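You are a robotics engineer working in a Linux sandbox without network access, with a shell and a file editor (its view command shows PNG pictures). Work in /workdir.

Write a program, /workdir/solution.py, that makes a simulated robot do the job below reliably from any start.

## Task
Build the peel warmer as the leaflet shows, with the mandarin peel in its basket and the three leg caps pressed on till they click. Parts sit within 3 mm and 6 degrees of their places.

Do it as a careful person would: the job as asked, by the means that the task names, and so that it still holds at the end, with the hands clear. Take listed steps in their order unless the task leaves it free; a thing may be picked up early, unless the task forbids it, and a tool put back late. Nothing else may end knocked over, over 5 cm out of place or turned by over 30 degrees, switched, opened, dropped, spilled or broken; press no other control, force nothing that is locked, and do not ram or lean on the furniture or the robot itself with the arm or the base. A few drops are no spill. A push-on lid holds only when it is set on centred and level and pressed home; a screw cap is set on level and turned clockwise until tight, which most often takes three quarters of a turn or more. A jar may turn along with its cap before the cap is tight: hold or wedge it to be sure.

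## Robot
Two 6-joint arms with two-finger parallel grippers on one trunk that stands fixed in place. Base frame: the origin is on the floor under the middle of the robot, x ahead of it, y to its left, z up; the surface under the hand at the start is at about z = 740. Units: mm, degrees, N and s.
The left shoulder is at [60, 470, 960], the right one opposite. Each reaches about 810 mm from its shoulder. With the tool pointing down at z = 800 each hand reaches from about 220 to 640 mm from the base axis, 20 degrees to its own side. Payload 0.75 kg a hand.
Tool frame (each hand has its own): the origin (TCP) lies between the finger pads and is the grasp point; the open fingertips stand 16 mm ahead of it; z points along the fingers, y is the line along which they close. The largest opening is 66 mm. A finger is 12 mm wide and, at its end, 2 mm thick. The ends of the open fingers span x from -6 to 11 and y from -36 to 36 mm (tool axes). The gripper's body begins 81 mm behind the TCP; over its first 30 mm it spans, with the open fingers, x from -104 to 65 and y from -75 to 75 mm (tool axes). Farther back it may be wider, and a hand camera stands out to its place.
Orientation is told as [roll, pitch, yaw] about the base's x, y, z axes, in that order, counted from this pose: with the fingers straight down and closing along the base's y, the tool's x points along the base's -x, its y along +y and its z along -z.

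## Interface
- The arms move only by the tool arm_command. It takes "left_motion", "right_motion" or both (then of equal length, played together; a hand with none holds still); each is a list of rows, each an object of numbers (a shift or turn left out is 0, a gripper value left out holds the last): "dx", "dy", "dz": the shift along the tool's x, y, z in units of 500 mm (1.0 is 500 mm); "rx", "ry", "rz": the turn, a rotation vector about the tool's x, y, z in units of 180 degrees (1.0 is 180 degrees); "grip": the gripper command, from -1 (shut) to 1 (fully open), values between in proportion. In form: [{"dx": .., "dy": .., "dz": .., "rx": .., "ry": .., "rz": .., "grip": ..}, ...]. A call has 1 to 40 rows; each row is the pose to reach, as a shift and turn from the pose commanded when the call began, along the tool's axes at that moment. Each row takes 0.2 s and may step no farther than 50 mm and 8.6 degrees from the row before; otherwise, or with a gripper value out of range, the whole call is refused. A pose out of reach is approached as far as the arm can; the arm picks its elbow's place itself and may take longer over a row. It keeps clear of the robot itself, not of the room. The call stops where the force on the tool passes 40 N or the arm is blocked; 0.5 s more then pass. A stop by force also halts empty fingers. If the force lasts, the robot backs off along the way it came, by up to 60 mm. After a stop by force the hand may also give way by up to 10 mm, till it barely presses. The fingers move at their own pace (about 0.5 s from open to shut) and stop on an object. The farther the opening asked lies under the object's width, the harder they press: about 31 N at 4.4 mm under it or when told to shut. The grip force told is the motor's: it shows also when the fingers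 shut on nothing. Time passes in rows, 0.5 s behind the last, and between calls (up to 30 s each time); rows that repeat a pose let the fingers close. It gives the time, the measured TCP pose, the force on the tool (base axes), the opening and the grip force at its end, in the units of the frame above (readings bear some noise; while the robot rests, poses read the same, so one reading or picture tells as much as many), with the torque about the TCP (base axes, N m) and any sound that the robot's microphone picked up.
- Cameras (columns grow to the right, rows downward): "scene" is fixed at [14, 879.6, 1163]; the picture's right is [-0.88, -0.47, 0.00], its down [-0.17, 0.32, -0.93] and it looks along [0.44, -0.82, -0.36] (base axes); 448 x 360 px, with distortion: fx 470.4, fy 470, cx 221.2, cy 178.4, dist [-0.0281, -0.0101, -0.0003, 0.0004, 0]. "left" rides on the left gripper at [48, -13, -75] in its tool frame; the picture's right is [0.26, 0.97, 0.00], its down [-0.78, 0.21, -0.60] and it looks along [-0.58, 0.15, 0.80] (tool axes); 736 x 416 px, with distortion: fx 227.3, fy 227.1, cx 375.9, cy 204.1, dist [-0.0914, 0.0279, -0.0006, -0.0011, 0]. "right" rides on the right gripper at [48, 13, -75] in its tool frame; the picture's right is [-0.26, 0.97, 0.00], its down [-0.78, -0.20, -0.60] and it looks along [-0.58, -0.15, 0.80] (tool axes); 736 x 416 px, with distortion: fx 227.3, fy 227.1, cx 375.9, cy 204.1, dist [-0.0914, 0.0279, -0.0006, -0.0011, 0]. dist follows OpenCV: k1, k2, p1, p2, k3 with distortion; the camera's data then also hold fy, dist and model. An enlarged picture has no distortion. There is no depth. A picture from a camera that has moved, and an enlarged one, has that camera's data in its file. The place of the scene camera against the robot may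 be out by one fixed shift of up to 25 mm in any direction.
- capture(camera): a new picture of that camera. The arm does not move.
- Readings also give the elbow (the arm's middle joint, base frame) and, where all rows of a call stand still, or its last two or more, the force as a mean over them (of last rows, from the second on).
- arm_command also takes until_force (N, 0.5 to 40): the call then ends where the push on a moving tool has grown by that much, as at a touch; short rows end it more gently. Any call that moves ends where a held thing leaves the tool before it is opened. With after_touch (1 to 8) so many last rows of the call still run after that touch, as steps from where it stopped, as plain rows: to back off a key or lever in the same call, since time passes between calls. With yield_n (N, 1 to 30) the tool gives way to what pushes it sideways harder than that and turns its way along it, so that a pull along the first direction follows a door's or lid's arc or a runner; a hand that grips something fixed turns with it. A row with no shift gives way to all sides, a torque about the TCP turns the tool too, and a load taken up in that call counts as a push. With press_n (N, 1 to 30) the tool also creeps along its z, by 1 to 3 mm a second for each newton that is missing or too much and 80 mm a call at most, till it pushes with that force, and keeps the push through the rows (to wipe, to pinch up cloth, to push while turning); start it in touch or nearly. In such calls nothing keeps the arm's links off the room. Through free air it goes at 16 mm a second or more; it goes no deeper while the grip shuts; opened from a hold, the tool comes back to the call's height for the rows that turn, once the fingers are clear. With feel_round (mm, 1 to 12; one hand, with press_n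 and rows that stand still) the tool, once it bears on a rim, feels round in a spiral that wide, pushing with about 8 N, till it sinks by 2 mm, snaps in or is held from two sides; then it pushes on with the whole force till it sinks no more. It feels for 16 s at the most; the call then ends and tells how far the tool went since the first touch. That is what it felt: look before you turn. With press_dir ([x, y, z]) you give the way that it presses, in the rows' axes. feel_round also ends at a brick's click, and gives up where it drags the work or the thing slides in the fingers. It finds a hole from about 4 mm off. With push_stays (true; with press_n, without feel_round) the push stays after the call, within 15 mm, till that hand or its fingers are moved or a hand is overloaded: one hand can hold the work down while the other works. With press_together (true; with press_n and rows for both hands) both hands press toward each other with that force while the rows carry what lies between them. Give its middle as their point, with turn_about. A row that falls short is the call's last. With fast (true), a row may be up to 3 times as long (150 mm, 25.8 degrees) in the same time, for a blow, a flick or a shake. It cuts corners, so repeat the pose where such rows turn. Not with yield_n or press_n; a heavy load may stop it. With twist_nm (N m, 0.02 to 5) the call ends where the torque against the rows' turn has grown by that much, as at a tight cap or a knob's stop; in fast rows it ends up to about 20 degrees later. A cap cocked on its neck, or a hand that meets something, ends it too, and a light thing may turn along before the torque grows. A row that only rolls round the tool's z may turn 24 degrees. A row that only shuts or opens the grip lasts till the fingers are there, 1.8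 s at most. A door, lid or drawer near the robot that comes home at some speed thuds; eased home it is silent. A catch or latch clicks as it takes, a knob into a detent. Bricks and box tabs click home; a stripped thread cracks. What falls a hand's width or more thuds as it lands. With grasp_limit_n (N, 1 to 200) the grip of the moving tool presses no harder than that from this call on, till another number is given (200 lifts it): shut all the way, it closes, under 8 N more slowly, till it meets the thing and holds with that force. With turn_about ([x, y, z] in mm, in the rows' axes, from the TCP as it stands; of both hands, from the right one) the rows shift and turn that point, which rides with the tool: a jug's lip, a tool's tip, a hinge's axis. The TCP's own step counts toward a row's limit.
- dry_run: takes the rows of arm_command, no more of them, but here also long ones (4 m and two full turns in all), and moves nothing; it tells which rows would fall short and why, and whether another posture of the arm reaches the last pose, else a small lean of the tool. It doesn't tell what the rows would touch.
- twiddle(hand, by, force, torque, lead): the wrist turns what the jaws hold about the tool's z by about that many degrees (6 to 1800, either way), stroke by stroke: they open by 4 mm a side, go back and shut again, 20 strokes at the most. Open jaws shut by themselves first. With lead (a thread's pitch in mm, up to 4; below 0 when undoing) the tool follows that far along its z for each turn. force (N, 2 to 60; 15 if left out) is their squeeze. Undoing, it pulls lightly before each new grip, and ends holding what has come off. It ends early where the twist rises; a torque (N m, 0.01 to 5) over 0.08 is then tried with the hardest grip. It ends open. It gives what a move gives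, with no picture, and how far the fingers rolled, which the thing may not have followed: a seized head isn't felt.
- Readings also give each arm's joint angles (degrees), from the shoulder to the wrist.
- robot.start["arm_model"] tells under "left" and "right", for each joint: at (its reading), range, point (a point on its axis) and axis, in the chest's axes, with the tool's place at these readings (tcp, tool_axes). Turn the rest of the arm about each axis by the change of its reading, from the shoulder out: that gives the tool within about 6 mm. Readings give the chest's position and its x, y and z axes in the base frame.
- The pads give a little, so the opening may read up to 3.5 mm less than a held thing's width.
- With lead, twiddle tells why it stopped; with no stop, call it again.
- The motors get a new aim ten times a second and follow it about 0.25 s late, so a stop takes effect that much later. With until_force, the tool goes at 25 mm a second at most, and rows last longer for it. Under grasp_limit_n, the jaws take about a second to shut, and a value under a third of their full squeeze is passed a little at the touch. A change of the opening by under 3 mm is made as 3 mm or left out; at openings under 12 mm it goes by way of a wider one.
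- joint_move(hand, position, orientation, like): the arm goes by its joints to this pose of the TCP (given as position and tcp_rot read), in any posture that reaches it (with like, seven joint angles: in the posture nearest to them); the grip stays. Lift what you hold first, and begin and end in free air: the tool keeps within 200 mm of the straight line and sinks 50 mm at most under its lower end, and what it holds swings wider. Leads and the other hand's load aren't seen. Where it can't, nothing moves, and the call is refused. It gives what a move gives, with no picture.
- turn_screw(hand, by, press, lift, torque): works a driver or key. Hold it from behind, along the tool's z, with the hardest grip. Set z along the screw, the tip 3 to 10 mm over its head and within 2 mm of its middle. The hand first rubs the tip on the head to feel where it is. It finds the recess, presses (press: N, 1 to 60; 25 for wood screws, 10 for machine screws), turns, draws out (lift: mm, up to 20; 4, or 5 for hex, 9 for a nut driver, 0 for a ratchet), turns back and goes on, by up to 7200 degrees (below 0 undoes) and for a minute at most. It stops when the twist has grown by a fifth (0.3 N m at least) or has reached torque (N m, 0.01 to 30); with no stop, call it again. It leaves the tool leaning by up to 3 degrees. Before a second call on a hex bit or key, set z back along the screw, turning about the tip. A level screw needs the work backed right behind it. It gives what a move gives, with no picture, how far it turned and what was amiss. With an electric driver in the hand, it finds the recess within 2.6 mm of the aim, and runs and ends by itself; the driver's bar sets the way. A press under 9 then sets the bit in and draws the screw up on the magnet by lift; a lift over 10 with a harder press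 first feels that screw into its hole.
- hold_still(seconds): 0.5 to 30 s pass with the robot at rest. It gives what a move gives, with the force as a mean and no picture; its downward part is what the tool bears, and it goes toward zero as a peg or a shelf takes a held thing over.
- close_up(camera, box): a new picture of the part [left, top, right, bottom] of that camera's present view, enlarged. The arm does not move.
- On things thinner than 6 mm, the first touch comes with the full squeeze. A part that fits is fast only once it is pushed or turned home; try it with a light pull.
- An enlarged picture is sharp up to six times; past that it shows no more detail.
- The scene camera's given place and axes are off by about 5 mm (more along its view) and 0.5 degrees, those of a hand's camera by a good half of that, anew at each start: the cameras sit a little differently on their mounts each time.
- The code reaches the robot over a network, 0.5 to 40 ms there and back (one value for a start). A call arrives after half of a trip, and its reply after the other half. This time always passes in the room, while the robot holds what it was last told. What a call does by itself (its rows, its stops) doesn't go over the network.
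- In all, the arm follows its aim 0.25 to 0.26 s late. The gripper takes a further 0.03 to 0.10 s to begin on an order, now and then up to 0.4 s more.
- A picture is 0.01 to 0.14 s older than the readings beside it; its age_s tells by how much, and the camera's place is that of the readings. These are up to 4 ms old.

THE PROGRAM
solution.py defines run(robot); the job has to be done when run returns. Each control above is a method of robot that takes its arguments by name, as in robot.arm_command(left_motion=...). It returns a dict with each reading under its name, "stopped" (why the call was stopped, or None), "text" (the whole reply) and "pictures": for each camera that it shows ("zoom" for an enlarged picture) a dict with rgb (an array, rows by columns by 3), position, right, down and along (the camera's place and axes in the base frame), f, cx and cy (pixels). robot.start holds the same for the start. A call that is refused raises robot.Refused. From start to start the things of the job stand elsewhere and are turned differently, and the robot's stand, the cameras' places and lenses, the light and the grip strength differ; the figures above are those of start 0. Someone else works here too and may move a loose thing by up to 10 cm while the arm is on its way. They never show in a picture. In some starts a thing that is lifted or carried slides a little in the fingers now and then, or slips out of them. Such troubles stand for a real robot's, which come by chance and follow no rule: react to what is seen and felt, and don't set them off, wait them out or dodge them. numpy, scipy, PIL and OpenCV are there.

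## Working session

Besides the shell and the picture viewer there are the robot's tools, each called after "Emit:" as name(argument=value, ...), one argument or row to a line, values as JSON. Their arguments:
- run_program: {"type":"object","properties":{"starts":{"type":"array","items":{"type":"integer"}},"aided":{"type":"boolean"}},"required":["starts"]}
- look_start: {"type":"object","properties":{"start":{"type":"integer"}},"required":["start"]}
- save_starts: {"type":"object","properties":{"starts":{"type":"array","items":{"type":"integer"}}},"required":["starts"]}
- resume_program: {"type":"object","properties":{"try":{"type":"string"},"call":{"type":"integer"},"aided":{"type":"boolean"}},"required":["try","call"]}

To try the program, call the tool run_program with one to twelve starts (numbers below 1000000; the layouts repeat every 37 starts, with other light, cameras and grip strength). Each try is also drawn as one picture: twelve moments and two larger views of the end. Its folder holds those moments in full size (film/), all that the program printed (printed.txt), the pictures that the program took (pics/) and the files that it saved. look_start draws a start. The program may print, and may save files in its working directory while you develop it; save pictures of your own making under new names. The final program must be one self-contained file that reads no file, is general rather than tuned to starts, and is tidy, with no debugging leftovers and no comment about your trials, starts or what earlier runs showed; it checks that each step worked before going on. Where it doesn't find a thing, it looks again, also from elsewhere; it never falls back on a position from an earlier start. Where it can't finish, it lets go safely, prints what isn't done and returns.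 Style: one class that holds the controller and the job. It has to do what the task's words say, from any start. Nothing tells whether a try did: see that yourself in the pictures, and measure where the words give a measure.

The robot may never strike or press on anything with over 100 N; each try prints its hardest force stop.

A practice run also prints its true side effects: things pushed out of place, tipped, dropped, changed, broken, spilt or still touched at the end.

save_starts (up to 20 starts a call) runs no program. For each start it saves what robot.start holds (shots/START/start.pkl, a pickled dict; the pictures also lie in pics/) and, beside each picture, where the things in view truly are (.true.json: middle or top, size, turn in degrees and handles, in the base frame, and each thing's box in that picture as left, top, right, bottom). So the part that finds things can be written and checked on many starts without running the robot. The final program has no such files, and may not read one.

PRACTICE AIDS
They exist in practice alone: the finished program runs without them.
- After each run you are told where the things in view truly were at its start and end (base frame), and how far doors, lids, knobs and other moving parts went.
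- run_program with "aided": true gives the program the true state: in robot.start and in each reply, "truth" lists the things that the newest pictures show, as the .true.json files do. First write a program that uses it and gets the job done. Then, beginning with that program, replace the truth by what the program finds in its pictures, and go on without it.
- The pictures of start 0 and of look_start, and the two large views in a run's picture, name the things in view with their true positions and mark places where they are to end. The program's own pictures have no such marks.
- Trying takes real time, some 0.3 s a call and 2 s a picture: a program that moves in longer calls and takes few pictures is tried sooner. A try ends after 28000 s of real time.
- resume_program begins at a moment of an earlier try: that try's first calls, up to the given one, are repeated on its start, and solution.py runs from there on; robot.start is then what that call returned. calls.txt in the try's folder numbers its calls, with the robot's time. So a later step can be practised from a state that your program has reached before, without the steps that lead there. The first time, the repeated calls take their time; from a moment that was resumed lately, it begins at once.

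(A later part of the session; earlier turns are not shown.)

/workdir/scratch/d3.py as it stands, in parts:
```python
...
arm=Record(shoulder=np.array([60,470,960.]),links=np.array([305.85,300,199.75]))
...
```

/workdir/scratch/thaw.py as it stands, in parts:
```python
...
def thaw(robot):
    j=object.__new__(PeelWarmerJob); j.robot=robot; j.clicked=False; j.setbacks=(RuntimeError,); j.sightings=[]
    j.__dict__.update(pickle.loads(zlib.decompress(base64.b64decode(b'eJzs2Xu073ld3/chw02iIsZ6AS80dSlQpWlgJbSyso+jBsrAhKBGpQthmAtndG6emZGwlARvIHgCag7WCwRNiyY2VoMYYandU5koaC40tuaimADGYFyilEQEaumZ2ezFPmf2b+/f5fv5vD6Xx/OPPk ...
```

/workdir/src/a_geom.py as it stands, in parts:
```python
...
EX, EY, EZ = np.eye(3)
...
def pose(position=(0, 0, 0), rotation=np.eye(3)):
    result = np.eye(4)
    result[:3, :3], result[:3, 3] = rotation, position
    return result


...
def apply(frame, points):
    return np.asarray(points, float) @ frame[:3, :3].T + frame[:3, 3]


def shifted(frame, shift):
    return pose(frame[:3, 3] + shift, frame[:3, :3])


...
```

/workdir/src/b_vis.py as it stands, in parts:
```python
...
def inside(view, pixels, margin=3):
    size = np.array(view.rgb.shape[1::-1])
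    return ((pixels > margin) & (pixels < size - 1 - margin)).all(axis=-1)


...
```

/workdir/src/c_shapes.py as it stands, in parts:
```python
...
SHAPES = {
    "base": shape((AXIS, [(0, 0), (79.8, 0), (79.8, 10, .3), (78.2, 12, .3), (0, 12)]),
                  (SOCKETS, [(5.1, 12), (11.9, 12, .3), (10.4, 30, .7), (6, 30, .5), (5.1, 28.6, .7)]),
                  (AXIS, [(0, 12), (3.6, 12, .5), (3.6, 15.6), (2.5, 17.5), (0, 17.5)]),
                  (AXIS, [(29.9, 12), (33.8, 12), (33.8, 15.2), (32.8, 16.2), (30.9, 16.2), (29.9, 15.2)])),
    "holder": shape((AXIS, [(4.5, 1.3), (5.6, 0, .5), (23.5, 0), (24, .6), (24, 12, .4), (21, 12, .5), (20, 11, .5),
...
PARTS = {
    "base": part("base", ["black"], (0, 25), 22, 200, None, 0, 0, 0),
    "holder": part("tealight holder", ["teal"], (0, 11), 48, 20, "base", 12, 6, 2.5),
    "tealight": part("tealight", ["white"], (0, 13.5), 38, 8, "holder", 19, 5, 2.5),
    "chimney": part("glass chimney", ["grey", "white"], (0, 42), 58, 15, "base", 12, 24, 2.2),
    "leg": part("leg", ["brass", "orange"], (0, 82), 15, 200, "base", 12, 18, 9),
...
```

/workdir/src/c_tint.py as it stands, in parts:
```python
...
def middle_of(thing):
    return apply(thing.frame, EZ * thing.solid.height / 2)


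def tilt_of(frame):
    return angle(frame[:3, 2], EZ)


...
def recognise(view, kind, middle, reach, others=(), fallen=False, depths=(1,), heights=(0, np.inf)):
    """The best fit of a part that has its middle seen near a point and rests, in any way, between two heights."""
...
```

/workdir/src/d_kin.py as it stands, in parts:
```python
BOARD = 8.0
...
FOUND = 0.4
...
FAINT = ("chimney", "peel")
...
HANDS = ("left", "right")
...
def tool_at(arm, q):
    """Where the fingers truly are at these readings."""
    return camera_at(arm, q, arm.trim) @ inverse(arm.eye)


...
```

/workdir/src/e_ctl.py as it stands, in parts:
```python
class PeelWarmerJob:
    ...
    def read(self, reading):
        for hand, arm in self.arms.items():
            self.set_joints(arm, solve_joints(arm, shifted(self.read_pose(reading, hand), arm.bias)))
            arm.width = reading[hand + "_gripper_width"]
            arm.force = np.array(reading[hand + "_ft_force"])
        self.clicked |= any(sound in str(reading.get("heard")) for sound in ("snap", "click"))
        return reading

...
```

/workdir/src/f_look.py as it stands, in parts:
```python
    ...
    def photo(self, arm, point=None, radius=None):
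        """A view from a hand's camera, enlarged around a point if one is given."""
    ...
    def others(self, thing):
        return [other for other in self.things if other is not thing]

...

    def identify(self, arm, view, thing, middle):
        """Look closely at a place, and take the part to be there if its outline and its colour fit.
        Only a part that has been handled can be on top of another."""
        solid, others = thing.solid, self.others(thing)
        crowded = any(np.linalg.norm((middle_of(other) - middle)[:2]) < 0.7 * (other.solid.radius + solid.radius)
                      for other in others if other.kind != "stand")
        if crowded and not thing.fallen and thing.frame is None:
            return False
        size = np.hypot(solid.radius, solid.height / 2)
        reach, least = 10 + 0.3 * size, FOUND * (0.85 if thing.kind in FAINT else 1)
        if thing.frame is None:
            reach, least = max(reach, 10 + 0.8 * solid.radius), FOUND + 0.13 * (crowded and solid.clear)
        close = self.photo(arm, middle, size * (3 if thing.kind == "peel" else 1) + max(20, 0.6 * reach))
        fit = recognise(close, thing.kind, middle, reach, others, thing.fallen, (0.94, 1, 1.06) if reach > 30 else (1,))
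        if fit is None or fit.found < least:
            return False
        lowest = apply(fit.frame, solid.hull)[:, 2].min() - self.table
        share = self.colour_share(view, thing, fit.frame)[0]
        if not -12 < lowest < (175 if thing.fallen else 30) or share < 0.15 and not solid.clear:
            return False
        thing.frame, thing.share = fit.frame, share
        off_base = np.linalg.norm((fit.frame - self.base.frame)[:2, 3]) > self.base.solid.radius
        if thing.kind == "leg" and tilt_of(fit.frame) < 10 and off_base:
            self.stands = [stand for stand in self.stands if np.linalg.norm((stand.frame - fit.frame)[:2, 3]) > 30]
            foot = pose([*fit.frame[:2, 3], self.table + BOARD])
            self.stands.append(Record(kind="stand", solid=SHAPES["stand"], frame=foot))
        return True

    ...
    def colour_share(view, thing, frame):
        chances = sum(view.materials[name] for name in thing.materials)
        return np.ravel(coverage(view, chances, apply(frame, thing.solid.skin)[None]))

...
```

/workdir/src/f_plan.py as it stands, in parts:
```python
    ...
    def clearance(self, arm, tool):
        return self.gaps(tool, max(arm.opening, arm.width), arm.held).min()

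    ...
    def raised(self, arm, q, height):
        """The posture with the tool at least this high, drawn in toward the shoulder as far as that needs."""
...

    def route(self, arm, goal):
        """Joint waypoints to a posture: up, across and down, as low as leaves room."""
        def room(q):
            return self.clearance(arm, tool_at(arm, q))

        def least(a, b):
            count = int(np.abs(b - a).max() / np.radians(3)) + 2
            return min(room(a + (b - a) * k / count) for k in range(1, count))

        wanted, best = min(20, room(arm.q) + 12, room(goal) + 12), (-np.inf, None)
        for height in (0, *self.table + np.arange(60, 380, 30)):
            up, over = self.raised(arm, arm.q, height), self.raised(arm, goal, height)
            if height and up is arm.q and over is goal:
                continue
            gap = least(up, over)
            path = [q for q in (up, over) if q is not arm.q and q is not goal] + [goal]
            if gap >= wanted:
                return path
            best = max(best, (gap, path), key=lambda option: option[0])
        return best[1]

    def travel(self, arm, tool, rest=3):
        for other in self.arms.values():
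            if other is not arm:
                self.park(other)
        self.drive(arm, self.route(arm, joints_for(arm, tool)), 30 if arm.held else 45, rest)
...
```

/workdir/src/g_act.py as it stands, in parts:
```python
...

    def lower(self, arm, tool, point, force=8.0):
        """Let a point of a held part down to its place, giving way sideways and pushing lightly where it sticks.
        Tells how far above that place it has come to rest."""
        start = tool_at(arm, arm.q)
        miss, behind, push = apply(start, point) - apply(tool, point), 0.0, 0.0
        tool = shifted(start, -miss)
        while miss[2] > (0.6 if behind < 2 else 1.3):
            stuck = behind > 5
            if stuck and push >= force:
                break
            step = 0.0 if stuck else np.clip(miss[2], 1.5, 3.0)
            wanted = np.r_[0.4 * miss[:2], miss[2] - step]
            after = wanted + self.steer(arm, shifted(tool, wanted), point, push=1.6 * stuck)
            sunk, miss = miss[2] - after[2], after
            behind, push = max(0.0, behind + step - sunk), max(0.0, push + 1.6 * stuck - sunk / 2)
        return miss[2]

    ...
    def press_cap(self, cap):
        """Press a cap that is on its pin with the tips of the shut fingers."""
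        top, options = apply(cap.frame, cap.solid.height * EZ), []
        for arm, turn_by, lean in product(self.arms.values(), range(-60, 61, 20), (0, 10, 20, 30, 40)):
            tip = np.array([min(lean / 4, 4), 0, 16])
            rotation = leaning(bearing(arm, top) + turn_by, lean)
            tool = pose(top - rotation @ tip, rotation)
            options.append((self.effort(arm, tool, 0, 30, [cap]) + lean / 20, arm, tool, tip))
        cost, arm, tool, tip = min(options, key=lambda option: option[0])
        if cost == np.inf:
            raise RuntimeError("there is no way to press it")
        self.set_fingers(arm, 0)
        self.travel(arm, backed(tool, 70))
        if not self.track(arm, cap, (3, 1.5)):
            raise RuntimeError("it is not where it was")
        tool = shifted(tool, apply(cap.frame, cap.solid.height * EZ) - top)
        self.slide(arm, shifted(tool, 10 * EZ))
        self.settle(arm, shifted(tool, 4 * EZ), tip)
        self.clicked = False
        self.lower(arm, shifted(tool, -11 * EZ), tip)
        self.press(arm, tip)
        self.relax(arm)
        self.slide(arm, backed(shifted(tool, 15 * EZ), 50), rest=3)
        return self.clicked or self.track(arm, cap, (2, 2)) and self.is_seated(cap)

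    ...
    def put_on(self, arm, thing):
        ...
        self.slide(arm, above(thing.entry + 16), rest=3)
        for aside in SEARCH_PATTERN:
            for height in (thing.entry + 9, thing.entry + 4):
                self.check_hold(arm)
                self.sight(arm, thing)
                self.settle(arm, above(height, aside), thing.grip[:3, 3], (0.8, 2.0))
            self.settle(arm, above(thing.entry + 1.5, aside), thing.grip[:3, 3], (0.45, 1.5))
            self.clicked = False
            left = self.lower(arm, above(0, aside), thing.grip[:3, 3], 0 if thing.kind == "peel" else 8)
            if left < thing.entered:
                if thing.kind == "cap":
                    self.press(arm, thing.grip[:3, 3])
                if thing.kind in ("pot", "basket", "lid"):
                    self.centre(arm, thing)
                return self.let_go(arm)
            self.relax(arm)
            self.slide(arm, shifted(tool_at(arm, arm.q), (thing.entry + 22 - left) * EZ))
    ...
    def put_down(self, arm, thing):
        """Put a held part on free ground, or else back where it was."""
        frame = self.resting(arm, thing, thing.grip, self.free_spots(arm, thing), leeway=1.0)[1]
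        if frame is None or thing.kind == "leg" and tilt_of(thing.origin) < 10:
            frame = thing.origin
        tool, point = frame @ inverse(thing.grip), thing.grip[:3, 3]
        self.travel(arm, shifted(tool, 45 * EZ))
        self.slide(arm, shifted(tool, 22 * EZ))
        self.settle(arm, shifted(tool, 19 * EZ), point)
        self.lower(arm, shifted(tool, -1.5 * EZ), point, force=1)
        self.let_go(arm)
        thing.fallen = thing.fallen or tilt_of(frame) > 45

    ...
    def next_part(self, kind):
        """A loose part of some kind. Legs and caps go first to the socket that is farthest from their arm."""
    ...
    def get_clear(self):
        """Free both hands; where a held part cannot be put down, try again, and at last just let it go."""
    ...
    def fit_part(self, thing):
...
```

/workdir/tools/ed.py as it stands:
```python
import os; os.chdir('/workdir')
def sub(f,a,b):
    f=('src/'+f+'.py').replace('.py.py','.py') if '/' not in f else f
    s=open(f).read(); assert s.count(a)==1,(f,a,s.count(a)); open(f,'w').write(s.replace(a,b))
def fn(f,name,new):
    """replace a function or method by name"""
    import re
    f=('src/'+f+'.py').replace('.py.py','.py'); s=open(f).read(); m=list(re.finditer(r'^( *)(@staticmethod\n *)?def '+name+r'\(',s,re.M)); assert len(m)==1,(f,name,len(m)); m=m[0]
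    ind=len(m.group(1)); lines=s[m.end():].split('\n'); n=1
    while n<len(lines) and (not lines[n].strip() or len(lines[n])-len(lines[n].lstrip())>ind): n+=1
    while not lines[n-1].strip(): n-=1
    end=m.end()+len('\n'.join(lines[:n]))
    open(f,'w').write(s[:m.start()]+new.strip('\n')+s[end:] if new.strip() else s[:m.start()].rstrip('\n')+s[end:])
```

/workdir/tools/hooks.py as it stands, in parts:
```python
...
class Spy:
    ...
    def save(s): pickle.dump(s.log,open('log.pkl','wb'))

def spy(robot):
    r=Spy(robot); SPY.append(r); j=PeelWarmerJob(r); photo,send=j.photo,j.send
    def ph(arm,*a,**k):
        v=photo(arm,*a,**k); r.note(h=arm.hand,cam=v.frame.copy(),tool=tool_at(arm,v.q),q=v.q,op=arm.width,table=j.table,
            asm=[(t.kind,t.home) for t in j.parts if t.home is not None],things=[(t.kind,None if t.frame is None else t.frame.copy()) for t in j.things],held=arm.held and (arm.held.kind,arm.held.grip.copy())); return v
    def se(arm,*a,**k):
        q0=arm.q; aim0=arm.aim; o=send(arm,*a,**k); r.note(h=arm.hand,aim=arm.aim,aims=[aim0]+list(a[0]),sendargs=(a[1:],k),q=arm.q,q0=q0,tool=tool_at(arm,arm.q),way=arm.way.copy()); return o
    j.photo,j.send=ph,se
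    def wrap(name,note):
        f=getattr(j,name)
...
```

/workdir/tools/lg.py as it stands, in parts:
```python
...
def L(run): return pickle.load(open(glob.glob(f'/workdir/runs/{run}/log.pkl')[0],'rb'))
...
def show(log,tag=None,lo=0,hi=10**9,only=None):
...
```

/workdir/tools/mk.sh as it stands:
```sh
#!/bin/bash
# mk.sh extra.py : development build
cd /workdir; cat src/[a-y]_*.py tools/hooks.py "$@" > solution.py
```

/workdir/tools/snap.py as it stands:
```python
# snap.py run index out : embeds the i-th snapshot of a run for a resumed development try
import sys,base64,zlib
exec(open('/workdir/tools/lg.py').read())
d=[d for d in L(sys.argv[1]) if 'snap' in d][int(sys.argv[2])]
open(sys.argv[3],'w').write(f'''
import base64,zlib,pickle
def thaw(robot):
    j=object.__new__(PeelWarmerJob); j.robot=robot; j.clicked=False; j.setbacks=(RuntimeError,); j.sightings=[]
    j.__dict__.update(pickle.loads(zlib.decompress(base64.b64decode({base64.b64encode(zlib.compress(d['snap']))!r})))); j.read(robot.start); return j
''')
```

```bash
cd /workdir && cat > scratch/e1.py <<'E'
exec(open('/workdir/tools/ed.py').read())
fn('f_look','identify','''
    def neighbours(self, thing, middle):
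        """The other parts that a part with its middle at some place would be over, under or inside."""
        return [other for other in self.others(thing) if other.kind != "stand" and np.linalg.norm(
            (middle_of(other) - middle)[:2]) < max(17, 0.7 * (other.solid.radius + thing.solid.radius))]

    def is_taken(self, thing, middle):
        """Whether a missing part cannot be at some place. Only one that has been handled can be on another."""
        return thing.frame is None and any(other.kind == thing.kind or not thing.fallen
                                           for other in self.neighbours(thing, middle))

    def identify(self, arm, view, thing, middle):
        """Look closely at a place, and take the part to be there if its outline and its colour fit."""
        if self.is_taken(thing, middle):
            return False
        solid, size = thing.solid, np.hypot(thing.solid.radius, thing.solid.height / 2)
        reach, least = 10 + 0.3 * size, FOUND * (0.85 if thing.kind in FAINT else 1)
        if thing.frame is None:
            reach = max(reach, 10 + 0.8 * solid.radius)
            least = FOUND + (0.13 if solid.clear and self.neighbours(thing, middle) else 0)
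        close = self.photo(arm, middle, size * (3 if thing.kind == "peel" else 1) + max(20, 0.6 * reach))
        depths, heights = (0.94, 1, 1.06) if reach > 30 else (1,), (-12, 175 if thing.fallen else 30)
        fit = recognise(close, thing.kind, middle, reach, self.others(thing), thing.fallen, depths,
                        self.table + np.array(heights))
        if fit is None or fit.found < least or self.is_taken(thing, apply(fit.frame, EZ * solid.height / 2)):
            return False
        share = self.colour_share(view, thing, fit.frame)[0]
        if share < 0.15 and not solid.clear:
            return False
        thing.frame, thing.share = fit.frame, share
        off_base = np.linalg.norm((fit.frame - self.base.frame)[:2, 3]) > self.base.solid.radius
        if thing.kind == "leg" and tilt_of(fit.frame) < 10 and off_base:
            self.stands = [stand for stand in self.stands if np.linalg.norm((stand.frame - fit.frame)[:2, 3]) > 30]
            foot = pose([*fit.frame[:2, 3], self.table + BOARD])
            self.stands.append(Record(kind="stand", solid=SHAPES["stand"], frame=foot))
        return True
''')
sub('g_act','def lower(self, arm, tool, point, force=8.0):','def lower(self, arm, tool, point, force):')
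sub('g_act','self.lower(arm, shifted(tool, -11 * EZ), tip)','self.lower(arm, shifted(tool, -11 * EZ), tip, 8)')
sub('g_act','0 if thing.kind == "peel" else 8)','{"peel": 0, "cap": 8}.get(thing.kind, 4))')
sub('g_act','point, force=1)','point, 1)')
fn('f_plan','route','''
    def route(self, arm, goal):
        """Joint waypoints to a posture: up, across and down, as low as leaves room. While a part is missing,
        the way passes over its height."""
        def room(q):
            return self.clearance(arm, tool_at(arm, q))

        def least(a, b):
            count = int(np.abs(b - a).max() / np.radians(3)) + 2
            return min(room(a + (b - a) * k / count) for k in range(1, count))

        wanted, best = min(20, room(arm.q) + 12, room(goal) + 12), (-np.inf, None)
        below = 45 + (arm.held.solid.height if arm.held else 0)
        lowest = max((below + thing.solid.height for thing in self.parts if thing.frame is None), default=0)
        for height in (lowest, *range(max(60, int(lowest) + 30), 380, 30)):
            up, over = (self.raised(arm, q, self.table + height) for q in (arm.q, goal))
            if height > lowest and up is arm.q and over is goal:
                continue
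            gap = least(up, over)
            path = [q for q in (up, over) if q is not arm.q and q is not goal] + [goal]
            if gap >= wanted:
                return path
            best = max(best, (gap, path), key=lambda option: option[0])
        return best[1]
''')
E
python scratch/e1.py; python tools/snap.py 033_start36 1 scratch/thaw36.py; sed -n 540,560p runs/033_start36/calls.txt | cut -c1-100; ls scratch/x*.py; cat scratch/x8.py 2>/dev/null | head -30
```

```text
540 615.0 s arm_command
541 615.0 s capture
542 615.1 s close_up
543 617.7 s arm_command
544 620.2 s arm_command
545 620.2 s capture
546 622.3 s arm_command
547 624.4 s arm_command
548 624.4 s capture
549 626.1 s arm_command
550 628.6 s arm_command
551 628.6 s capture
552 630.6 s arm_command
553 633.4 s arm_command
554 633.4 s capture
555 633.5 s close_up
556 634.1 s close_up
557 634.6 s close_up
558 635.9 s joint_move
559 638.1 s arm_command
560 638.1 s close_up
scratch/x1.py
scratch/x2.py
scratch/x3.py
scratch/x4.py
scratch/x5.py
scratch/x6.py
scratch/x7.py
scratch/x8.py
scratch/x9.py

def run(robot):
    import re
    j=thaw(robot); a=j.arms['right']; j.take_aim(a)
    def dry(*frames):
        rows=[]
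        for f in frames:
            step=inverse(forward(a,a.aim))@f
            v=np.r_[step[:3,3]/500,turn_vector(step[:3,:3])/np.pi]; rows.append(dict(zip(("dx","dy","dz","rx","ry","rz"),v.tolist())))
        return robot.dry_run(right_motion=rows)['text']
    def probe(name,R,p0,p1):
        t=dry(pose([340,p0[1],950],R),pose(p0,R),pose(p1,R)); m=re.search(r'row 3: ([^;]*); short by ([\d.]+) mm and ([\d.]+)',t)
        if not m or 'row 1' in t or 'row 2' in t: return print(name,t[:160])
        p=np.array(p1)+unit(np.subtract(p0,p1))*float(m[2]); P=apply(pose(p,R),np.concatenate([*both_fingers(FINGER,0),BODY])[:,:3])
        low=P[P[:,2]<830]; near=P[P[:,0]<170]
        print(name,m[1][-12:],p.round(),m[3],'minx<830',low[:,0].min(initial=999).round(),'minz<170',near[:,2].min(initial=999).round())
    for y in (-100,-250):
        probe('down top',leaning(60,0),[150,y,920],[150,y,700])
        for z in (760,790,810):
            probe('side z%d'%z,leaning(60,0),[330,y,z],[100,y,z])
        probe('spun',leaning(20,35)@about_z(110),[400,y,760],[150,y,760])
        probe('lean',leaning(20,50),[450,y,770],[150,y,770])
    probe('own',leaning(0,0),[330,-470,760],[100,-470,760])
    probe('own',leaning(0,0),[330,-600,760],[100,-600,760])
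```

```bash
cd /workdir && cat > scratch/x10.py <<'E'

def run(robot):
    r,j=spy(robot); j.setbacks=(RuntimeError,)
    j.__dict__.update({k:v for k,v in thaw(robot).__dict__.items() if k!='robot'})
    for t in j.parts: t.materials=PARTS[t.kind].materials
    try:
        j.get_clear()
        for kind in [t.kind for t in j.parts if t.home is None][:2]: j.fit_part(j.next_part(kind))
    finally: r.save(); print('cpu',round(time.process_time()))
E
sed -i 's/^def spy(robot):/def spy(robot):\n    if "arm_model" not in robot.start: PeelWarmerJob.describe_arm=lambda s,h: Record(); _rd=PeelWarmerJob.read; PeelWarmerJob.read=lambda s,x: x/; s/^    r=Spy(robot); SPY.append(r); j=PeelWarmerJob(r); photo,send=j.photo,j.send/&\n    if "arm_model" not in robot.start: PeelWarmerJob.read=_rd/' tools/hooks.py; sed -n 18,24p tools/hooks.py; grep -n "robot.start" src/*.py; tools/mk.sh scratch/thaw36.py scratch/x10.py
```

```text
def spy(robot):
    if "arm_model" not in robot.start: PeelWarmerJob.describe_arm=lambda s,h: Record(); _rd=PeelWarmerJob.read; PeelWarmerJob.read=lambda s,x: x
    r=Spy(robot); SPY.append(r); j=PeelWarmerJob(r); photo,send=j.photo,j.send
    if "arm_model" not in robot.start: PeelWarmerJob.read=_rd
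    def ph(arm,*a,**k):
        v=photo(arm,*a,**k); r.note(h=arm.hand,cam=v.frame.copy(),tool=tool_at(arm,v.q),q=v.q,op=arm.width,table=j.table,
src/e_ctl.py:24:        self.read(robot.start)
src/e_ctl.py:40:        start = self.robot.start
src/f_look.py:9:            box = zoom_box(self.robot.start["pictures"][arm.hand], camera_at(arm, arm.q, arm.trim), point, radius)
```

Emit:
resume_program(
  try="033_start36",
  call=554,
)

```text
start 36: the program crashed; ended at 633 s after 0 calls; force stops 0; side effects: none; picture: runs/034_start36/film.png
truly, at the start (base frame, mm): peel warmer base middle [484.0, 16.0, 755.0], turned -89.0 degrees; tealight holder middle [308.0, 146.0, 754.0], turned -131.0 degrees; tealight middle [434.0, 205.0, 756.0], turned -1.0 degrees; glass chimney middle [343.0, 262.0, 774.0], turned 120.0 degrees; brass leg middle [419.0, 161.0, 807.0], turned -89.0 degrees; brass leg middle [484.0, 163.0, 807.0], turned -89.0 degrees; brass leg middle [549.0, 164.0, 807.0], turned -89.0 degrees; pot ring middle [490.0, 323.0, 759.0], turned -89.0 degrees; copper pot middle [510.0, -158.0, 776.0], turned -90.0 degrees; steeping basket middle [598.0, -289.0, 769.0], turned -129.0 degrees; mandarin peel middle [430.0, -106.0, 758.0], turned 0.0 degrees; copper lid middle [412.0, -264.0, 764.0], turned 87.0 degrees; leg cap middle [330.0, -394.0, 757.0], turned 117.0 degrees; leg cap middle [347.0, -339.0, 757.0], turned 169.0 degrees; leg cap middle [293.0, -124.0, 757.0], turned 90.0 degrees; peel warmer parts board middle [435.0, -250.0, 744.0], turned -90.0 degrees
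truly, at the end (base frame, mm): peel warmer base middle [484.0, 16.0, 755.0], turned -89.0 degrees; tealight holder middle [484.0, 15.0, 758.0], turned 158.0 degrees; tealight middle [485.0, 15.0, 767.0], turned 25.0 degrees; glass chimney middle [484.0, 15.0, 778.0], turned 26.0 degrees; brass leg middle [546.0, 16.0, 811.0], turned 165.0 degrees; brass leg middle [328.0, -48.0, 747.0], turned -138.0 degrees; brass leg middle [453.0, -38.0, 811.0], turned -159.0 degrees; pot ring middle [490.0, 323.0, 759.0], turned -89.0 degrees; copper pot middle [510.0, -158.0, 776.0], turned -90.0 degrees; steeping basket middle [598.0, -289.0, 769.0], turned -129.0 degrees; mandarin peel middle [430.0, -106.0, 758.0], turned 0.0 degrees; copper lid middle [412.0, -264.0, 764.0], turned 87.0 degrees; leg cap middle [330.0, -394.0, 757.0], turned 117.0 degrees; leg cap middle [347.0, -339.0, 757.0], turned 169.0 degrees; leg cap middle [293.0, -124.0, 757.0], turned 90.0 degrees; peel warmer parts board middle [436.0, 277.0, 753.0], turned -89.0 degrees
Traceback (most recent call last):
  File "solution.py", line 1895, in run
    r,j=spy(robot); j.setbacks=(RuntimeError,)
        ~~~^^^^^^^
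  File "solution.py", line 1849, in spy
    r=Spy(robot); SPY.append(r); j=PeelWarmerJob(r); photo,send=j.photo,j.send
                                   ~~~~~~~~~~~~~^^^
  File "solution.py", line 819, in __init__
    self.arms = {hand: self.describe_arm(hand) for hand in HANDS}
                       ~~~~~~~~~~~~~~~~~^^^^^^
  File "solution.py", line 854, in describe_arm
    tool, camera = self.read_pose(start, hand), self.picture_pose(start["pictures"][hand])
                                                                  ~~~~~~~~~~~~~~~~~^^^^^^
KeyError: 'right'
```

```bash
cd /workdir && sed -i '/if "arm_model" not in robot.start/d' tools/hooks.py && cat > scratch/x10.py <<'E'

def run(robot):
    robot.start['pictures']={h:robot.capture(camera=h)['pictures'][h] for h in HANDS}
    r,j=spy(robot); j.setbacks=(RuntimeError,)
    j.__dict__.update({k:v for k,v in thaw(robot).__dict__.items() if k!='robot'})
    for t in j.parts: t.materials=PARTS[t.kind].materials
    try:
        j.get_clear()
        for kind in [t.kind for t in j.parts if t.home is None][:2]: j.fit_part(j.next_part(kind))
    finally: r.save(); print('cpu',round(time.process_time()))
E
tools/mk.sh scratch/thaw36.py scratch/x10.py
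```

```text
(no output)
```

Emit:
resume_program(
  try="033_start36",
  call=553,
)

```text
start 36: the program crashed; ended at 633 s after 2 calls; force stops 0; side effects: none; picture: runs/035_start36/film.png
truly, at the start (base frame, mm): peel warmer base middle [484.0, 16.0, 755.0], turned -89.0 degrees; tealight holder middle [308.0, 146.0, 754.0], turned -131.0 degrees; tealight middle [434.0, 205.0, 756.0], turned -1.0 degrees; glass chimney middle [343.0, 262.0, 774.0], turned 120.0 degrees; brass leg middle [419.0, 161.0, 807.0], turned -89.0 degrees; brass leg middle [484.0, 163.0, 807.0], turned -89.0 degrees; brass leg middle [549.0, 164.0, 807.0], turned -89.0 degrees; pot ring middle [490.0, 323.0, 759.0], turned -89.0 degrees; copper pot middle [510.0, -158.0, 776.0], turned -90.0 degrees; steeping basket middle [598.0, -289.0, 769.0], turned -129.0 degrees; mandarin peel middle [430.0, -106.0, 758.0], turned 0.0 degrees; copper lid middle [412.0, -264.0, 764.0], turned 87.0 degrees; leg cap middle [330.0, -394.0, 757.0], turned 117.0 degrees; leg cap middle [347.0, -339.0, 757.0], turned 169.0 degrees; leg cap middle [293.0, -124.0, 757.0], turned 90.0 degrees; peel warmer parts board middle [435.0, -250.0, 744.0], turned -90.0 degrees
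truly, at the end (base frame, mm): peel warmer base middle [484.0, 16.0, 755.0], turned -89.0 degrees; tealight holder middle [484.0, 15.0, 758.0], turned 158.0 degrees; tealight middle [485.0, 15.0, 767.0], turned 25.0 degrees; glass chimney middle [484.0, 15.0, 778.0], turned 26.0 degrees; brass leg middle [546.0, 16.0, 811.0], turned 165.0 degrees; brass leg middle [328.0, -48.0, 747.0], turned -138.0 degrees; brass leg middle [453.0, -38.0, 811.0], turned -159.0 degrees; pot ring middle [490.0, 323.0, 759.0], turned -89.0 degrees; copper pot middle [510.0, -158.0, 776.0], turned -90.0 degrees; steeping basket middle [598.0, -289.0, 769.0], turned -129.0 degrees; mandarin peel middle [430.0, -106.0, 758.0], turned 0.0 degrees; copper lid middle [412.0, -264.0, 764.0], turned 87.0 degrees; leg cap middle [330.0, -394.0, 757.0], turned 117.0 degrees; leg cap middle [347.0, -339.0, 757.0], turned 169.0 degrees; leg cap middle [293.0, -124.0, 757.0], turned 90.0 degrees; peel warmer parts board middle [436.0, 277.0, 753.0], turned -89.0 degrees
cpu 1
Traceback (most recent call last):
  File "solution.py", line 1898, in run
    j.get_clear()
    ~~~~~~~~~~~^^
  File "solution.py", line 1873, in snap
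    if n<8: r.note(snap=pickle.dumps({k:getattr(j,k) for k in keep}))
            ~~~~~~^^^^^^^^^^^^^^^^^^^^^^^^^^^^^^^^^^^^^^^^^^^^^^^^^^^
  File "solution.py", line 1844, in note
    def note(s,**k): s.log[-1].update(k)
                     ~~~~~^^^^
IndexError: list index out of range
```

```bash
cd /workdir && sed -i 's/        j.get_clear()/        for a in j.arms.values(): j.take_aim(a)/' scratch/x10.py && tools/mk.sh scratch/thaw36.py scratch/x10.py
```

```text
(no output)
```

Emit:
resume_program(
  try="033_start36",
  call=553,
)

```text
start 36: the program crashed; ended at 1038 s after 291 calls; force stops 9, the hardest at 48 N; side effects: none; picture: runs/036_start36/film.png
truly, at the start (base frame, mm): peel warmer base middle [484.0, 16.0, 755.0], turned -89.0 degrees; tealight holder middle [308.0, 146.0, 754.0], turned -131.0 degrees; tealight middle [434.0, 205.0, 756.0], turned -1.0 degrees; glass chimney middle [343.0, 262.0, 774.0], turned 120.0 degrees; brass leg middle [419.0, 161.0, 807.0], turned -89.0 degrees; brass leg middle [484.0, 163.0, 807.0], turned -89.0 degrees; brass leg middle [549.0, 164.0, 807.0], turned -89.0 degrees; pot ring middle [490.0, 323.0, 759.0], turned -89.0 degrees; copper pot middle [510.0, -158.0, 776.0], turned -90.0 degrees; steeping basket middle [598.0, -289.0, 769.0], turned -129.0 degrees; mandarin peel middle [430.0, -106.0, 758.0], turned 0.0 degrees; copper lid middle [412.0, -264.0, 764.0], turned 87.0 degrees; leg cap middle [330.0, -394.0, 757.0], turned 117.0 degrees; leg cap middle [347.0, -339.0, 757.0], turned 169.0 degrees; leg cap middle [293.0, -124.0, 757.0], turned 90.0 degrees; peel warmer parts board middle [435.0, -250.0, 744.0], turned -90.0 degrees
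truly, at the end (base frame, mm): peel warmer base middle [484.0, 16.0, 755.0], turned -89.0 degrees; tealight holder middle [484.0, 15.0, 758.0], turned 158.0 degrees; tealight middle [485.0, 15.0, 767.0], turned 25.0 degrees; glass chimney middle [484.0, 15.0, 778.0], turned 26.0 degrees; brass leg middle [546.0, 16.0, 811.0], turned 165.0 degrees; brass leg middle [347.0, 621.0, 747.0], turned 10.0 degrees; brass leg middle [453.0, -38.0, 811.0], turned -159.0 degrees; pot ring middle [490.0, 323.0, 759.0], turned -89.0 degrees; copper pot middle [510.0, -158.0, 776.0], turned -90.0 degrees; steeping basket middle [598.0, -289.0, 769.0], turned -129.0 degrees; mandarin peel middle [430.0, -106.0, 758.0], turned 0.0 degrees; copper lid middle [412.0, -264.0, 764.0], turned 87.0 degrees; leg cap middle [330.0, -394.0, 757.0], turned 117.0 degrees; leg cap middle [347.0, -339.0, 757.0], turned 169.0 degrees; leg cap middle [293.0, -124.0, 757.0], turned 90.0 degrees; peel warmer parts board middle [436.0, 277.0, 753.0], turned -89.0 degrees
leg: not seated yet
leg: not seated yet
leg: stopped in row 2 (left hand): the force on the tool passed its limit at 43 N (the readings are from after the stop); the commanded pose is now the measured one
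leg: stopped in row 2 (left hand): the force on the tool passed its limit at 43 N (the readings are from after the stop); the commanded pose is now the measured one
leg: stopped in row 2 (left hand): the force on the tool passed its limit at 46 N (the readings are from after the stop); the commanded pose is now the measured one
leg: stopped in row 1 (left hand): the force on the tool passed its limit at 41 N (the readings are from after the stop); the commanded pose is now the measured one
leg: stopped in row 2 (left hand): the force on the tool passed its limit at 41 N (the readings are from after the stop); the commanded pose is now the measured one
leg: stopped in row 2 (left hand): the force on the tool passed its limit at 48 N (the readings are from after the stop); the commanded pose is now the measured one
leg: stopped in row 2 (left hand): the force on the tool passed its limit at 42 N (the readings are from after the stop); the commanded pose is now the measured one
leg: stopped in row 2 (left hand): the force on the tool passed its limit at 47 N (the readings are from after the stop); the commanded pose is now the measured one
leg: stopped in row 2 (left hand): the force on the tool passed its limit at 41 N (the readings are from after the stop); the commanded pose is now the measured one
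cpu 49
Traceback (most recent call last):
  File "solution.py", line 1899, in run
    for kind in [t.kind for t in j.parts if t.home is None][:2]: j.fit_part(j.next_part(kind))
                                                                 ~~~~~~~~~~^^^^^^^^^^^^^^^^^^^
  File "solution.py", line 1802, in fit_part
    raise RuntimeError(f"the {thing.name} could not be fitted")
RuntimeError: the leg could not be fitted
```

```bash
cd /workdir && cat > scratch/q1.py <<'E'
exec(open('/workdir/tools/lg.py').read())
log=L('036_start36')
for i,d in enumerate(log[:175]):
    if 'steer' not in d or 'lower' in d['stack'] or d.get('stopped'): show(log,lo=i,hi=i)
E
python scratch/q1.py | cut -c1-170
```

```text
0 634 joint 
1 635 joint 
2 637 arm_c find_base_again/travel at[468.1 67.8 956.2] w0.0 F[-7.7 6.7 -1.5]
3 0 close find_base_again/track base True [488.1 17.6 738.1] ax[0.1 -0.3] f0.56 n688
4 0 close track base True [488.2 17.6 738.1] ax[0.1 -0.3] f0.56 n683
5 0 close track leg False [456.4 70.8 750.4] ax[0.0 0.0] f0.17 n80
6 640 arm_c inspect/find/travel at[460.2 199.7 949.1] w0.0 F[7.2 -4.1 -0.8]
7 0 captu inspect/find/survey
8 0 close inspect/find/survey rec leg [292.1 39.6 766.6] tilt90 f0.17
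9 0 close inspect/find/survey rec leg [292.6 35.3 768.3] tilt90 f0.16
10 0 close inspect/find/survey rec leg [290.9 43.6 767.5] tilt89 f0.18
11 647 arm_c inspect/find/travel at[487.0 141.9 951.0] w0.0 F[-4.4 4.3 -0.7]
12 0 captu inspect/find/survey
13 649 arm_c inspect/find/travel at[509.6 282.5 956.1] w0.0 F[-10.4 3.7 -2.1]
14 0 captu inspect/find/survey
15 0 close inspect/find/survey rec leg [577.0 138.0 806.7] tilt90 f0.31
16 652 arm_c inspect/find/travel at[542.8 388.8 959.4] w0.0 F[12.1 -1.5 2.1]
17 0 captu inspect/find/survey
18 654 arm_c inspect/find/travel at[289.6 472.0 1025.5] w0.0 F[4.0 0.2 2.3]
19 657 arm_c inspect/find/travel at[418.7 -254.0 958.7] w0.0 F[-9.3 -4.6 -3.4]
20 0 captu inspect/find/survey
21 0 close inspect/find/survey rec leg [370.7 -89.8 741.1] tilt89 f0.61
22 662 arm_c inspect/travel at[357.5 -153.0 918.6] w0.0 F[7.8 4.0 0.4]
23 0 captu inspect/survey
24 0 close inspect rec leg [372.0 -88.8 741.9] tilt89 f0.70
25 676 arm_c pick/grip_at at[287.0 472.6 1023.9] w28.9 F[0.2 0.8 -1.6]
26 679 arm_c pick/grip_at/travel at[290.2 -468.9 1026.7] w0.0 F[5.3 0.2 1.8]
27 684 arm_c pick/grip_at/travel at[316.0 -26.4 800.6] w28.9 F[-4.8 9.8 1.6]
28 0 close pick/grip_at/track leg True [371.6 -90.5 743.2] ax[-38.4 42.5] f0.57 n151
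29 686 arm_c pick/grip_at/slide at[318.4 -29.1 770.8] w28.9 F[-1.5 3.8 1.5]
30 0 close pick/grip_at/track leg True [371.1 -90.4 744.2] ax[-38.3 42.6] f0.57 n148
36 693 arm_c pick/grip_at at[317.0 -29.2 744.0] w14.1 F[0.3 -1.9 4.1]
41 699 arm_c pick/slide at[317.2 -28.0 779.3] w14.1 F[0.4 -0.4 -6.1]
42 0 close pick/track leg True [371.2 -89.0 779.6] ax[-38.0 42.9] f0.61 n105 grip[-81.5 -0.3 9.2] gax[57.3 0.3 1.0]
43 708 arm_c put_down/travel at[453.8 559.2 787.2] w14.1 F[0.2 0.0 1.3]
44 709 arm_c put_down/slide at[453.4 559.0 762.4] w14.1 F[-2.2 -0.1 0.9]
46 711 arm_c put_down/lower/steer miss[0.2 -0.2 1.8] tz758.3 F[1.0 -0.4 2.1]
47 712 arm_c put_down/lower/steer miss[0.3 -0.9 -0.6] tz757.2 F[1.6 0.3 2.3]
48 713 arm_c put_down/lower/steer miss[-0.6 -0.8 1.0] tz753.6 F[1.2 0.5 2.0]
49 714 arm_c put_down/lower/steer miss[-2.1 1.0 -2.5] tz751.6 F[-2.4 -0.7 1.8]
50 714 arm_c put_down/lower/steer miss[-0.1 -1.4 -1.0] tz746.1 F[-2.5 -0.6 2.7]
51 715 arm_c put_down/lower/steer miss[-0.6 -0.5 0.6] tz742.1 F[-3.4 -0.4 2.7]
52 716 arm_c put_down/lower/steer miss[-0.5 -0.5 1.5] tz740.7 F[-5.7 -1.5 6.8]
53 717 arm_c put_down/lower/steer miss[-0.1 -0.3 1.4] tz740.7 F[-9.8 -1.6 13.1]
54 718 arm_c put_down/lower/steer miss[-0.1 -0.3 1.5] tz740.6 F[-6.9 -1.7 14.4]
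55 719 arm_c put_down/lower/steer miss[3.2 1.2 1.2] tz740.6 F[-3.9 -0.9 13.6]
56 720 arm_c put_down/let_go at[455.5 557.8 741.9] w14.1 F[-4.9 -0.1 8.4]
57 721 arm_c put_down/let_go at[455.4 557.8 741.5] w22.2 F[-4.9 -1.7 6.2]
59 725 arm_c put_down/let_go/slide at[457.3 556.9 802.4] w21.8 F[-0.6 0.0 -4.7]
60 727 arm_c inspect/travel at[406.0 583.5 933.0] w21.8 F[5.1 1.8 -0.9]
61 729 arm_c inspect/survey at[405.6 583.4 932.6] w0.0 F[2.7 1.1 -1.2]
62 0 captu inspect/survey
63 0 close inspect rec leg [500.2 487.3 742.7] tilt91 f0.69
64 738 arm_c pick/grip_at at[405.1 583.1 933.6] w28.9 F[5.3 2.6 0.1]
65 742 arm_c pick/grip_at/travel
66 744 arm_c pick/grip_at/travel at[461.4 561.5 801.6] w28.9 F[-5.7 -1.5 1.3]
67 0 close pick/grip_at/track leg True [498.6 488.0 743.9] ax[-29.1 49.4] f0.74 n118
68 746 arm_c pick/grip_at/slide at[458.7 561.1 769.0] w28.9 F[1.6 0.9 3.2]
69 0 close pick/grip_at/track leg True [498.2 487.9 743.9] ax[-29.1 49.4] f0.77 n105
74 751 arm_c pick/grip_at at[457.2 558.6 743.0] w14.1 F[-0.4 -0.7 4.4]
79 757 arm_c pick/slide at[459.2 559.2 777.5] w14.1 F[6.1 2.0 -4.8]
80 0 close pick/track leg True [499.9 488.7 778.2] ax[-28.7 49.6] f0.82 n75 grip[81.6 0.4 10.8] gax[-57.3 -0.2 0.2]
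81 762 arm_c put_down/travel
82 765 arm_c put_down/travel at[352.7 603.6 784.7] w14.1 F[6.0 0.9 -3.7]
83 766 arm_c put_down/slide at[352.2 603.1 762.0] w14.1 F[1.7 1.2 1.4]
91 773 arm_c put_down/lower/steer miss[-0.3 -0.5 0.1] tz755.1 F[-0.6 0.1 3.0]
92 774 arm_c put_down/lower/steer miss[0.6 0.2 0.1] tz752.2 F[-0.6 0.1 1.8]
93 775 arm_c put_down/lower/steer miss[0.9 -0.0 0.2] tz749.3 F[-0.4 -0.1 2.2]
94 776 arm_c put_down/lower/steer miss[-1.2 -0.8 -0.7] tz746.5 F[-2.8 -1.4 2.3]
95 777 arm_c put_down/lower/steer miss[0.3 -0.2 1.0] tz742.8 F[-0.8 -0.5 7.9]
96 778 arm_c put_down/lower/steer miss[0.5 -0.1 2.7] tz740.9 F[-5.0 -1.4 18.0]
97 779 arm_c put_down/lower/steer miss[0.4 0.1 1.3] tz740.6 F[-8.4 -3.0 27.0]
98 780 arm_c put_down/lower/steer miss[0.1 -0.0 0.6] tz741.8 F[-9.0 -3.6 27.8] push1.6
99 781 arm_c put_down/let_go at[352.0 602.0 741.3] w14.1 F[-5.6 -3.1 17.2]
100 782 arm_c put_down/let_go at[354.2 602.6 741.4] w22.2 F[-4.0 -2.5 10.7]
102 785 arm_c put_down/let_go/slide at[357.2 603.0 801.7] w21.8 F[0.2 -0.7 -5.2]
103 789 arm_c inspect/travel at[313.9 606.2 938.1] w21.8 F[5.1 2.5 -0.4]
104 791 arm_c inspect/survey at[313.3 605.8 938.3] w0.0 F[5.0 2.0 0.1]
105 0 captu inspect/survey
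106 0 close inspect rec leg [341.3 683.3 745.2] tilt91 f0.67
107 794 arm_c pick/grip_at at[312.8 605.7 938.3] w28.9 F[4.0 2.5 -1.0]
108 798 arm_c pick/grip_at/travel at[366.8 563.2 787.8] w28.9 F[-3.8 0.4 2.2]
109 0 close pick/grip_at/track leg True [338.1 683.7 743.7] ax[9.6 -56.5] f0.72 n125
110 800 arm_c pick/grip_at/slide at[356.0 587.0 760.1] w28.9 F[2.0 -0.7 2.0]
111 0 close pick/grip_at/track leg True [337.6 683.5 743.7] ax[9.7 -56.5] f0.67 n127
119 808 arm_c grip_at/settle/steer STOP stopped in row 2 (left hand): the force on the tool passed i
120 809 arm_c recover at[352.3 600.3 744.7] w39.2 F[0.8 -1.7 1.6]
121 811 arm_c recover/slide at[361.5 572.6 777.2] w39.2 F[-0.3 0.7 -5.2]
122 812 joint recover
123 816 arm_c inspect/travel at[281.0 590.7 931.0] w39.2 F[3.6 1.6 1.6]
124 818 arm_c inspect/survey at[281.0 590.4 930.9] w0.0 F[2.9 1.2 0.1]
125 0 captu inspect/survey
126 0 close inspect rec leg [341.1 683.4 745.8] tilt91 f0.63
127 821 arm_c pick/grip_at at[280.9 591.0 930.7] w28.9 F[4.6 1.0 1.4]
128 826 arm_c pick/grip_at/travel at[365.1 565.2 790.7] w28.9 F[-5.8 0.4 3.1]
129 0 close pick/grip_at/track leg True [338.2 683.4 744.0] ax[9.6 -56.5] f0.71 n128
130 828 arm_c pick/grip_at/slide at[356.4 587.3 760.2] w28.9 F[2.5 -0.8 2.7]
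131 0 close pick/grip_at/track leg True [337.8 683.3 744.0] ax[9.7 -56.5] f0.68 n127
140 836 arm_c grip_at/settle/steer STOP stopped in row 2 (left hand): the force on the tool passed i
141 838 arm_c recover at[352.8 600.5 744.9] w39.6 F[1.0 -0.2 1.0]
142 840 arm_c recover/slide at[363.7 574.9 778.8] w39.6 F[-1.1 0.9 -4.5]
143 840 joint recover
144 845 arm_c inspect/travel
145 847 arm_c inspect/travel at[364.7 552.3 932.4] w39.6 F[2.8 0.0 -3.0]
146 848 arm_c inspect/survey at[364.6 552.7 932.5] w0.0 F[-0.4 0.3 -2.4]
147 0 captu inspect/survey
148 0 close inspect rec leg [340.5 684.6 742.7] tilt91 f0.75
149 852 arm_c pick/grip_at at[365.2 552.7 933.3] w28.9 F[1.3 -0.4 -3.4]
150 856 arm_c pick/grip_at/travel
151 858 arm_c pick/grip_at/travel at[361.8 564.5 785.0] w28.9 F[0.8 0.2 2.8]
152 0 close pick/grip_at/track leg True [338.3 684.1 743.2] ax[9.6 -56.5] f0.72 n132
153 860 arm_c pick/grip_at/slide at[355.7 586.0 760.9] w28.9 F[2.4 -0.8 2.9]
154 0 close pick/grip_at/track leg True [337.5 683.5 743.9] ax[9.7 -56.4] f0.69 n127
162 868 arm_c grip_at/settle/steer STOP stopped in row 2 (left hand): the force on the tool passed i
163 870 arm_c recover at[353.3 600.0 744.7] w39.2 F[1.6 -1.7 1.2]
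164 871 arm_c recover/slide at[364.7 574.4 778.0] w39.2 F[-0.2 0.8 -4.6]
165 872 joint recover
166 875 arm_c inspect/travel at[356.6 618.4 865.5] w39.2 F[-0.8 0.0 -5.1]
167 877 arm_c inspect/survey at[357.2 618.5 866.4] w0.0 F[1.2 1.9 -2.4]
168 0 captu inspect/survey
169 0 close inspect rec leg [339.9 683.2 743.8] tilt90 f0.75
170 880 arm_c pick/grip_at at[357.6 619.0 866.8] w28.9 F[-1.0 -0.6 -2.7]
171 883 arm_c pick/grip_at/travel at[363.7 560.7 786.9] w28.9 F[0.3 0.9 2.4]
172 0 close pick/grip_at/track leg True [338.1 683.5 743.9] ax[9.5 -56.5] f0.70 n131
173 885 arm_c pick/grip_at/slide at[357.4 585.1 759.9] w28.9 F[1.3 -0.7 3.0]
174 0 close pick/grip_at/track leg True [337.6 683.6 743.8] ax[9.6 -56.5] f0.69 n127
```

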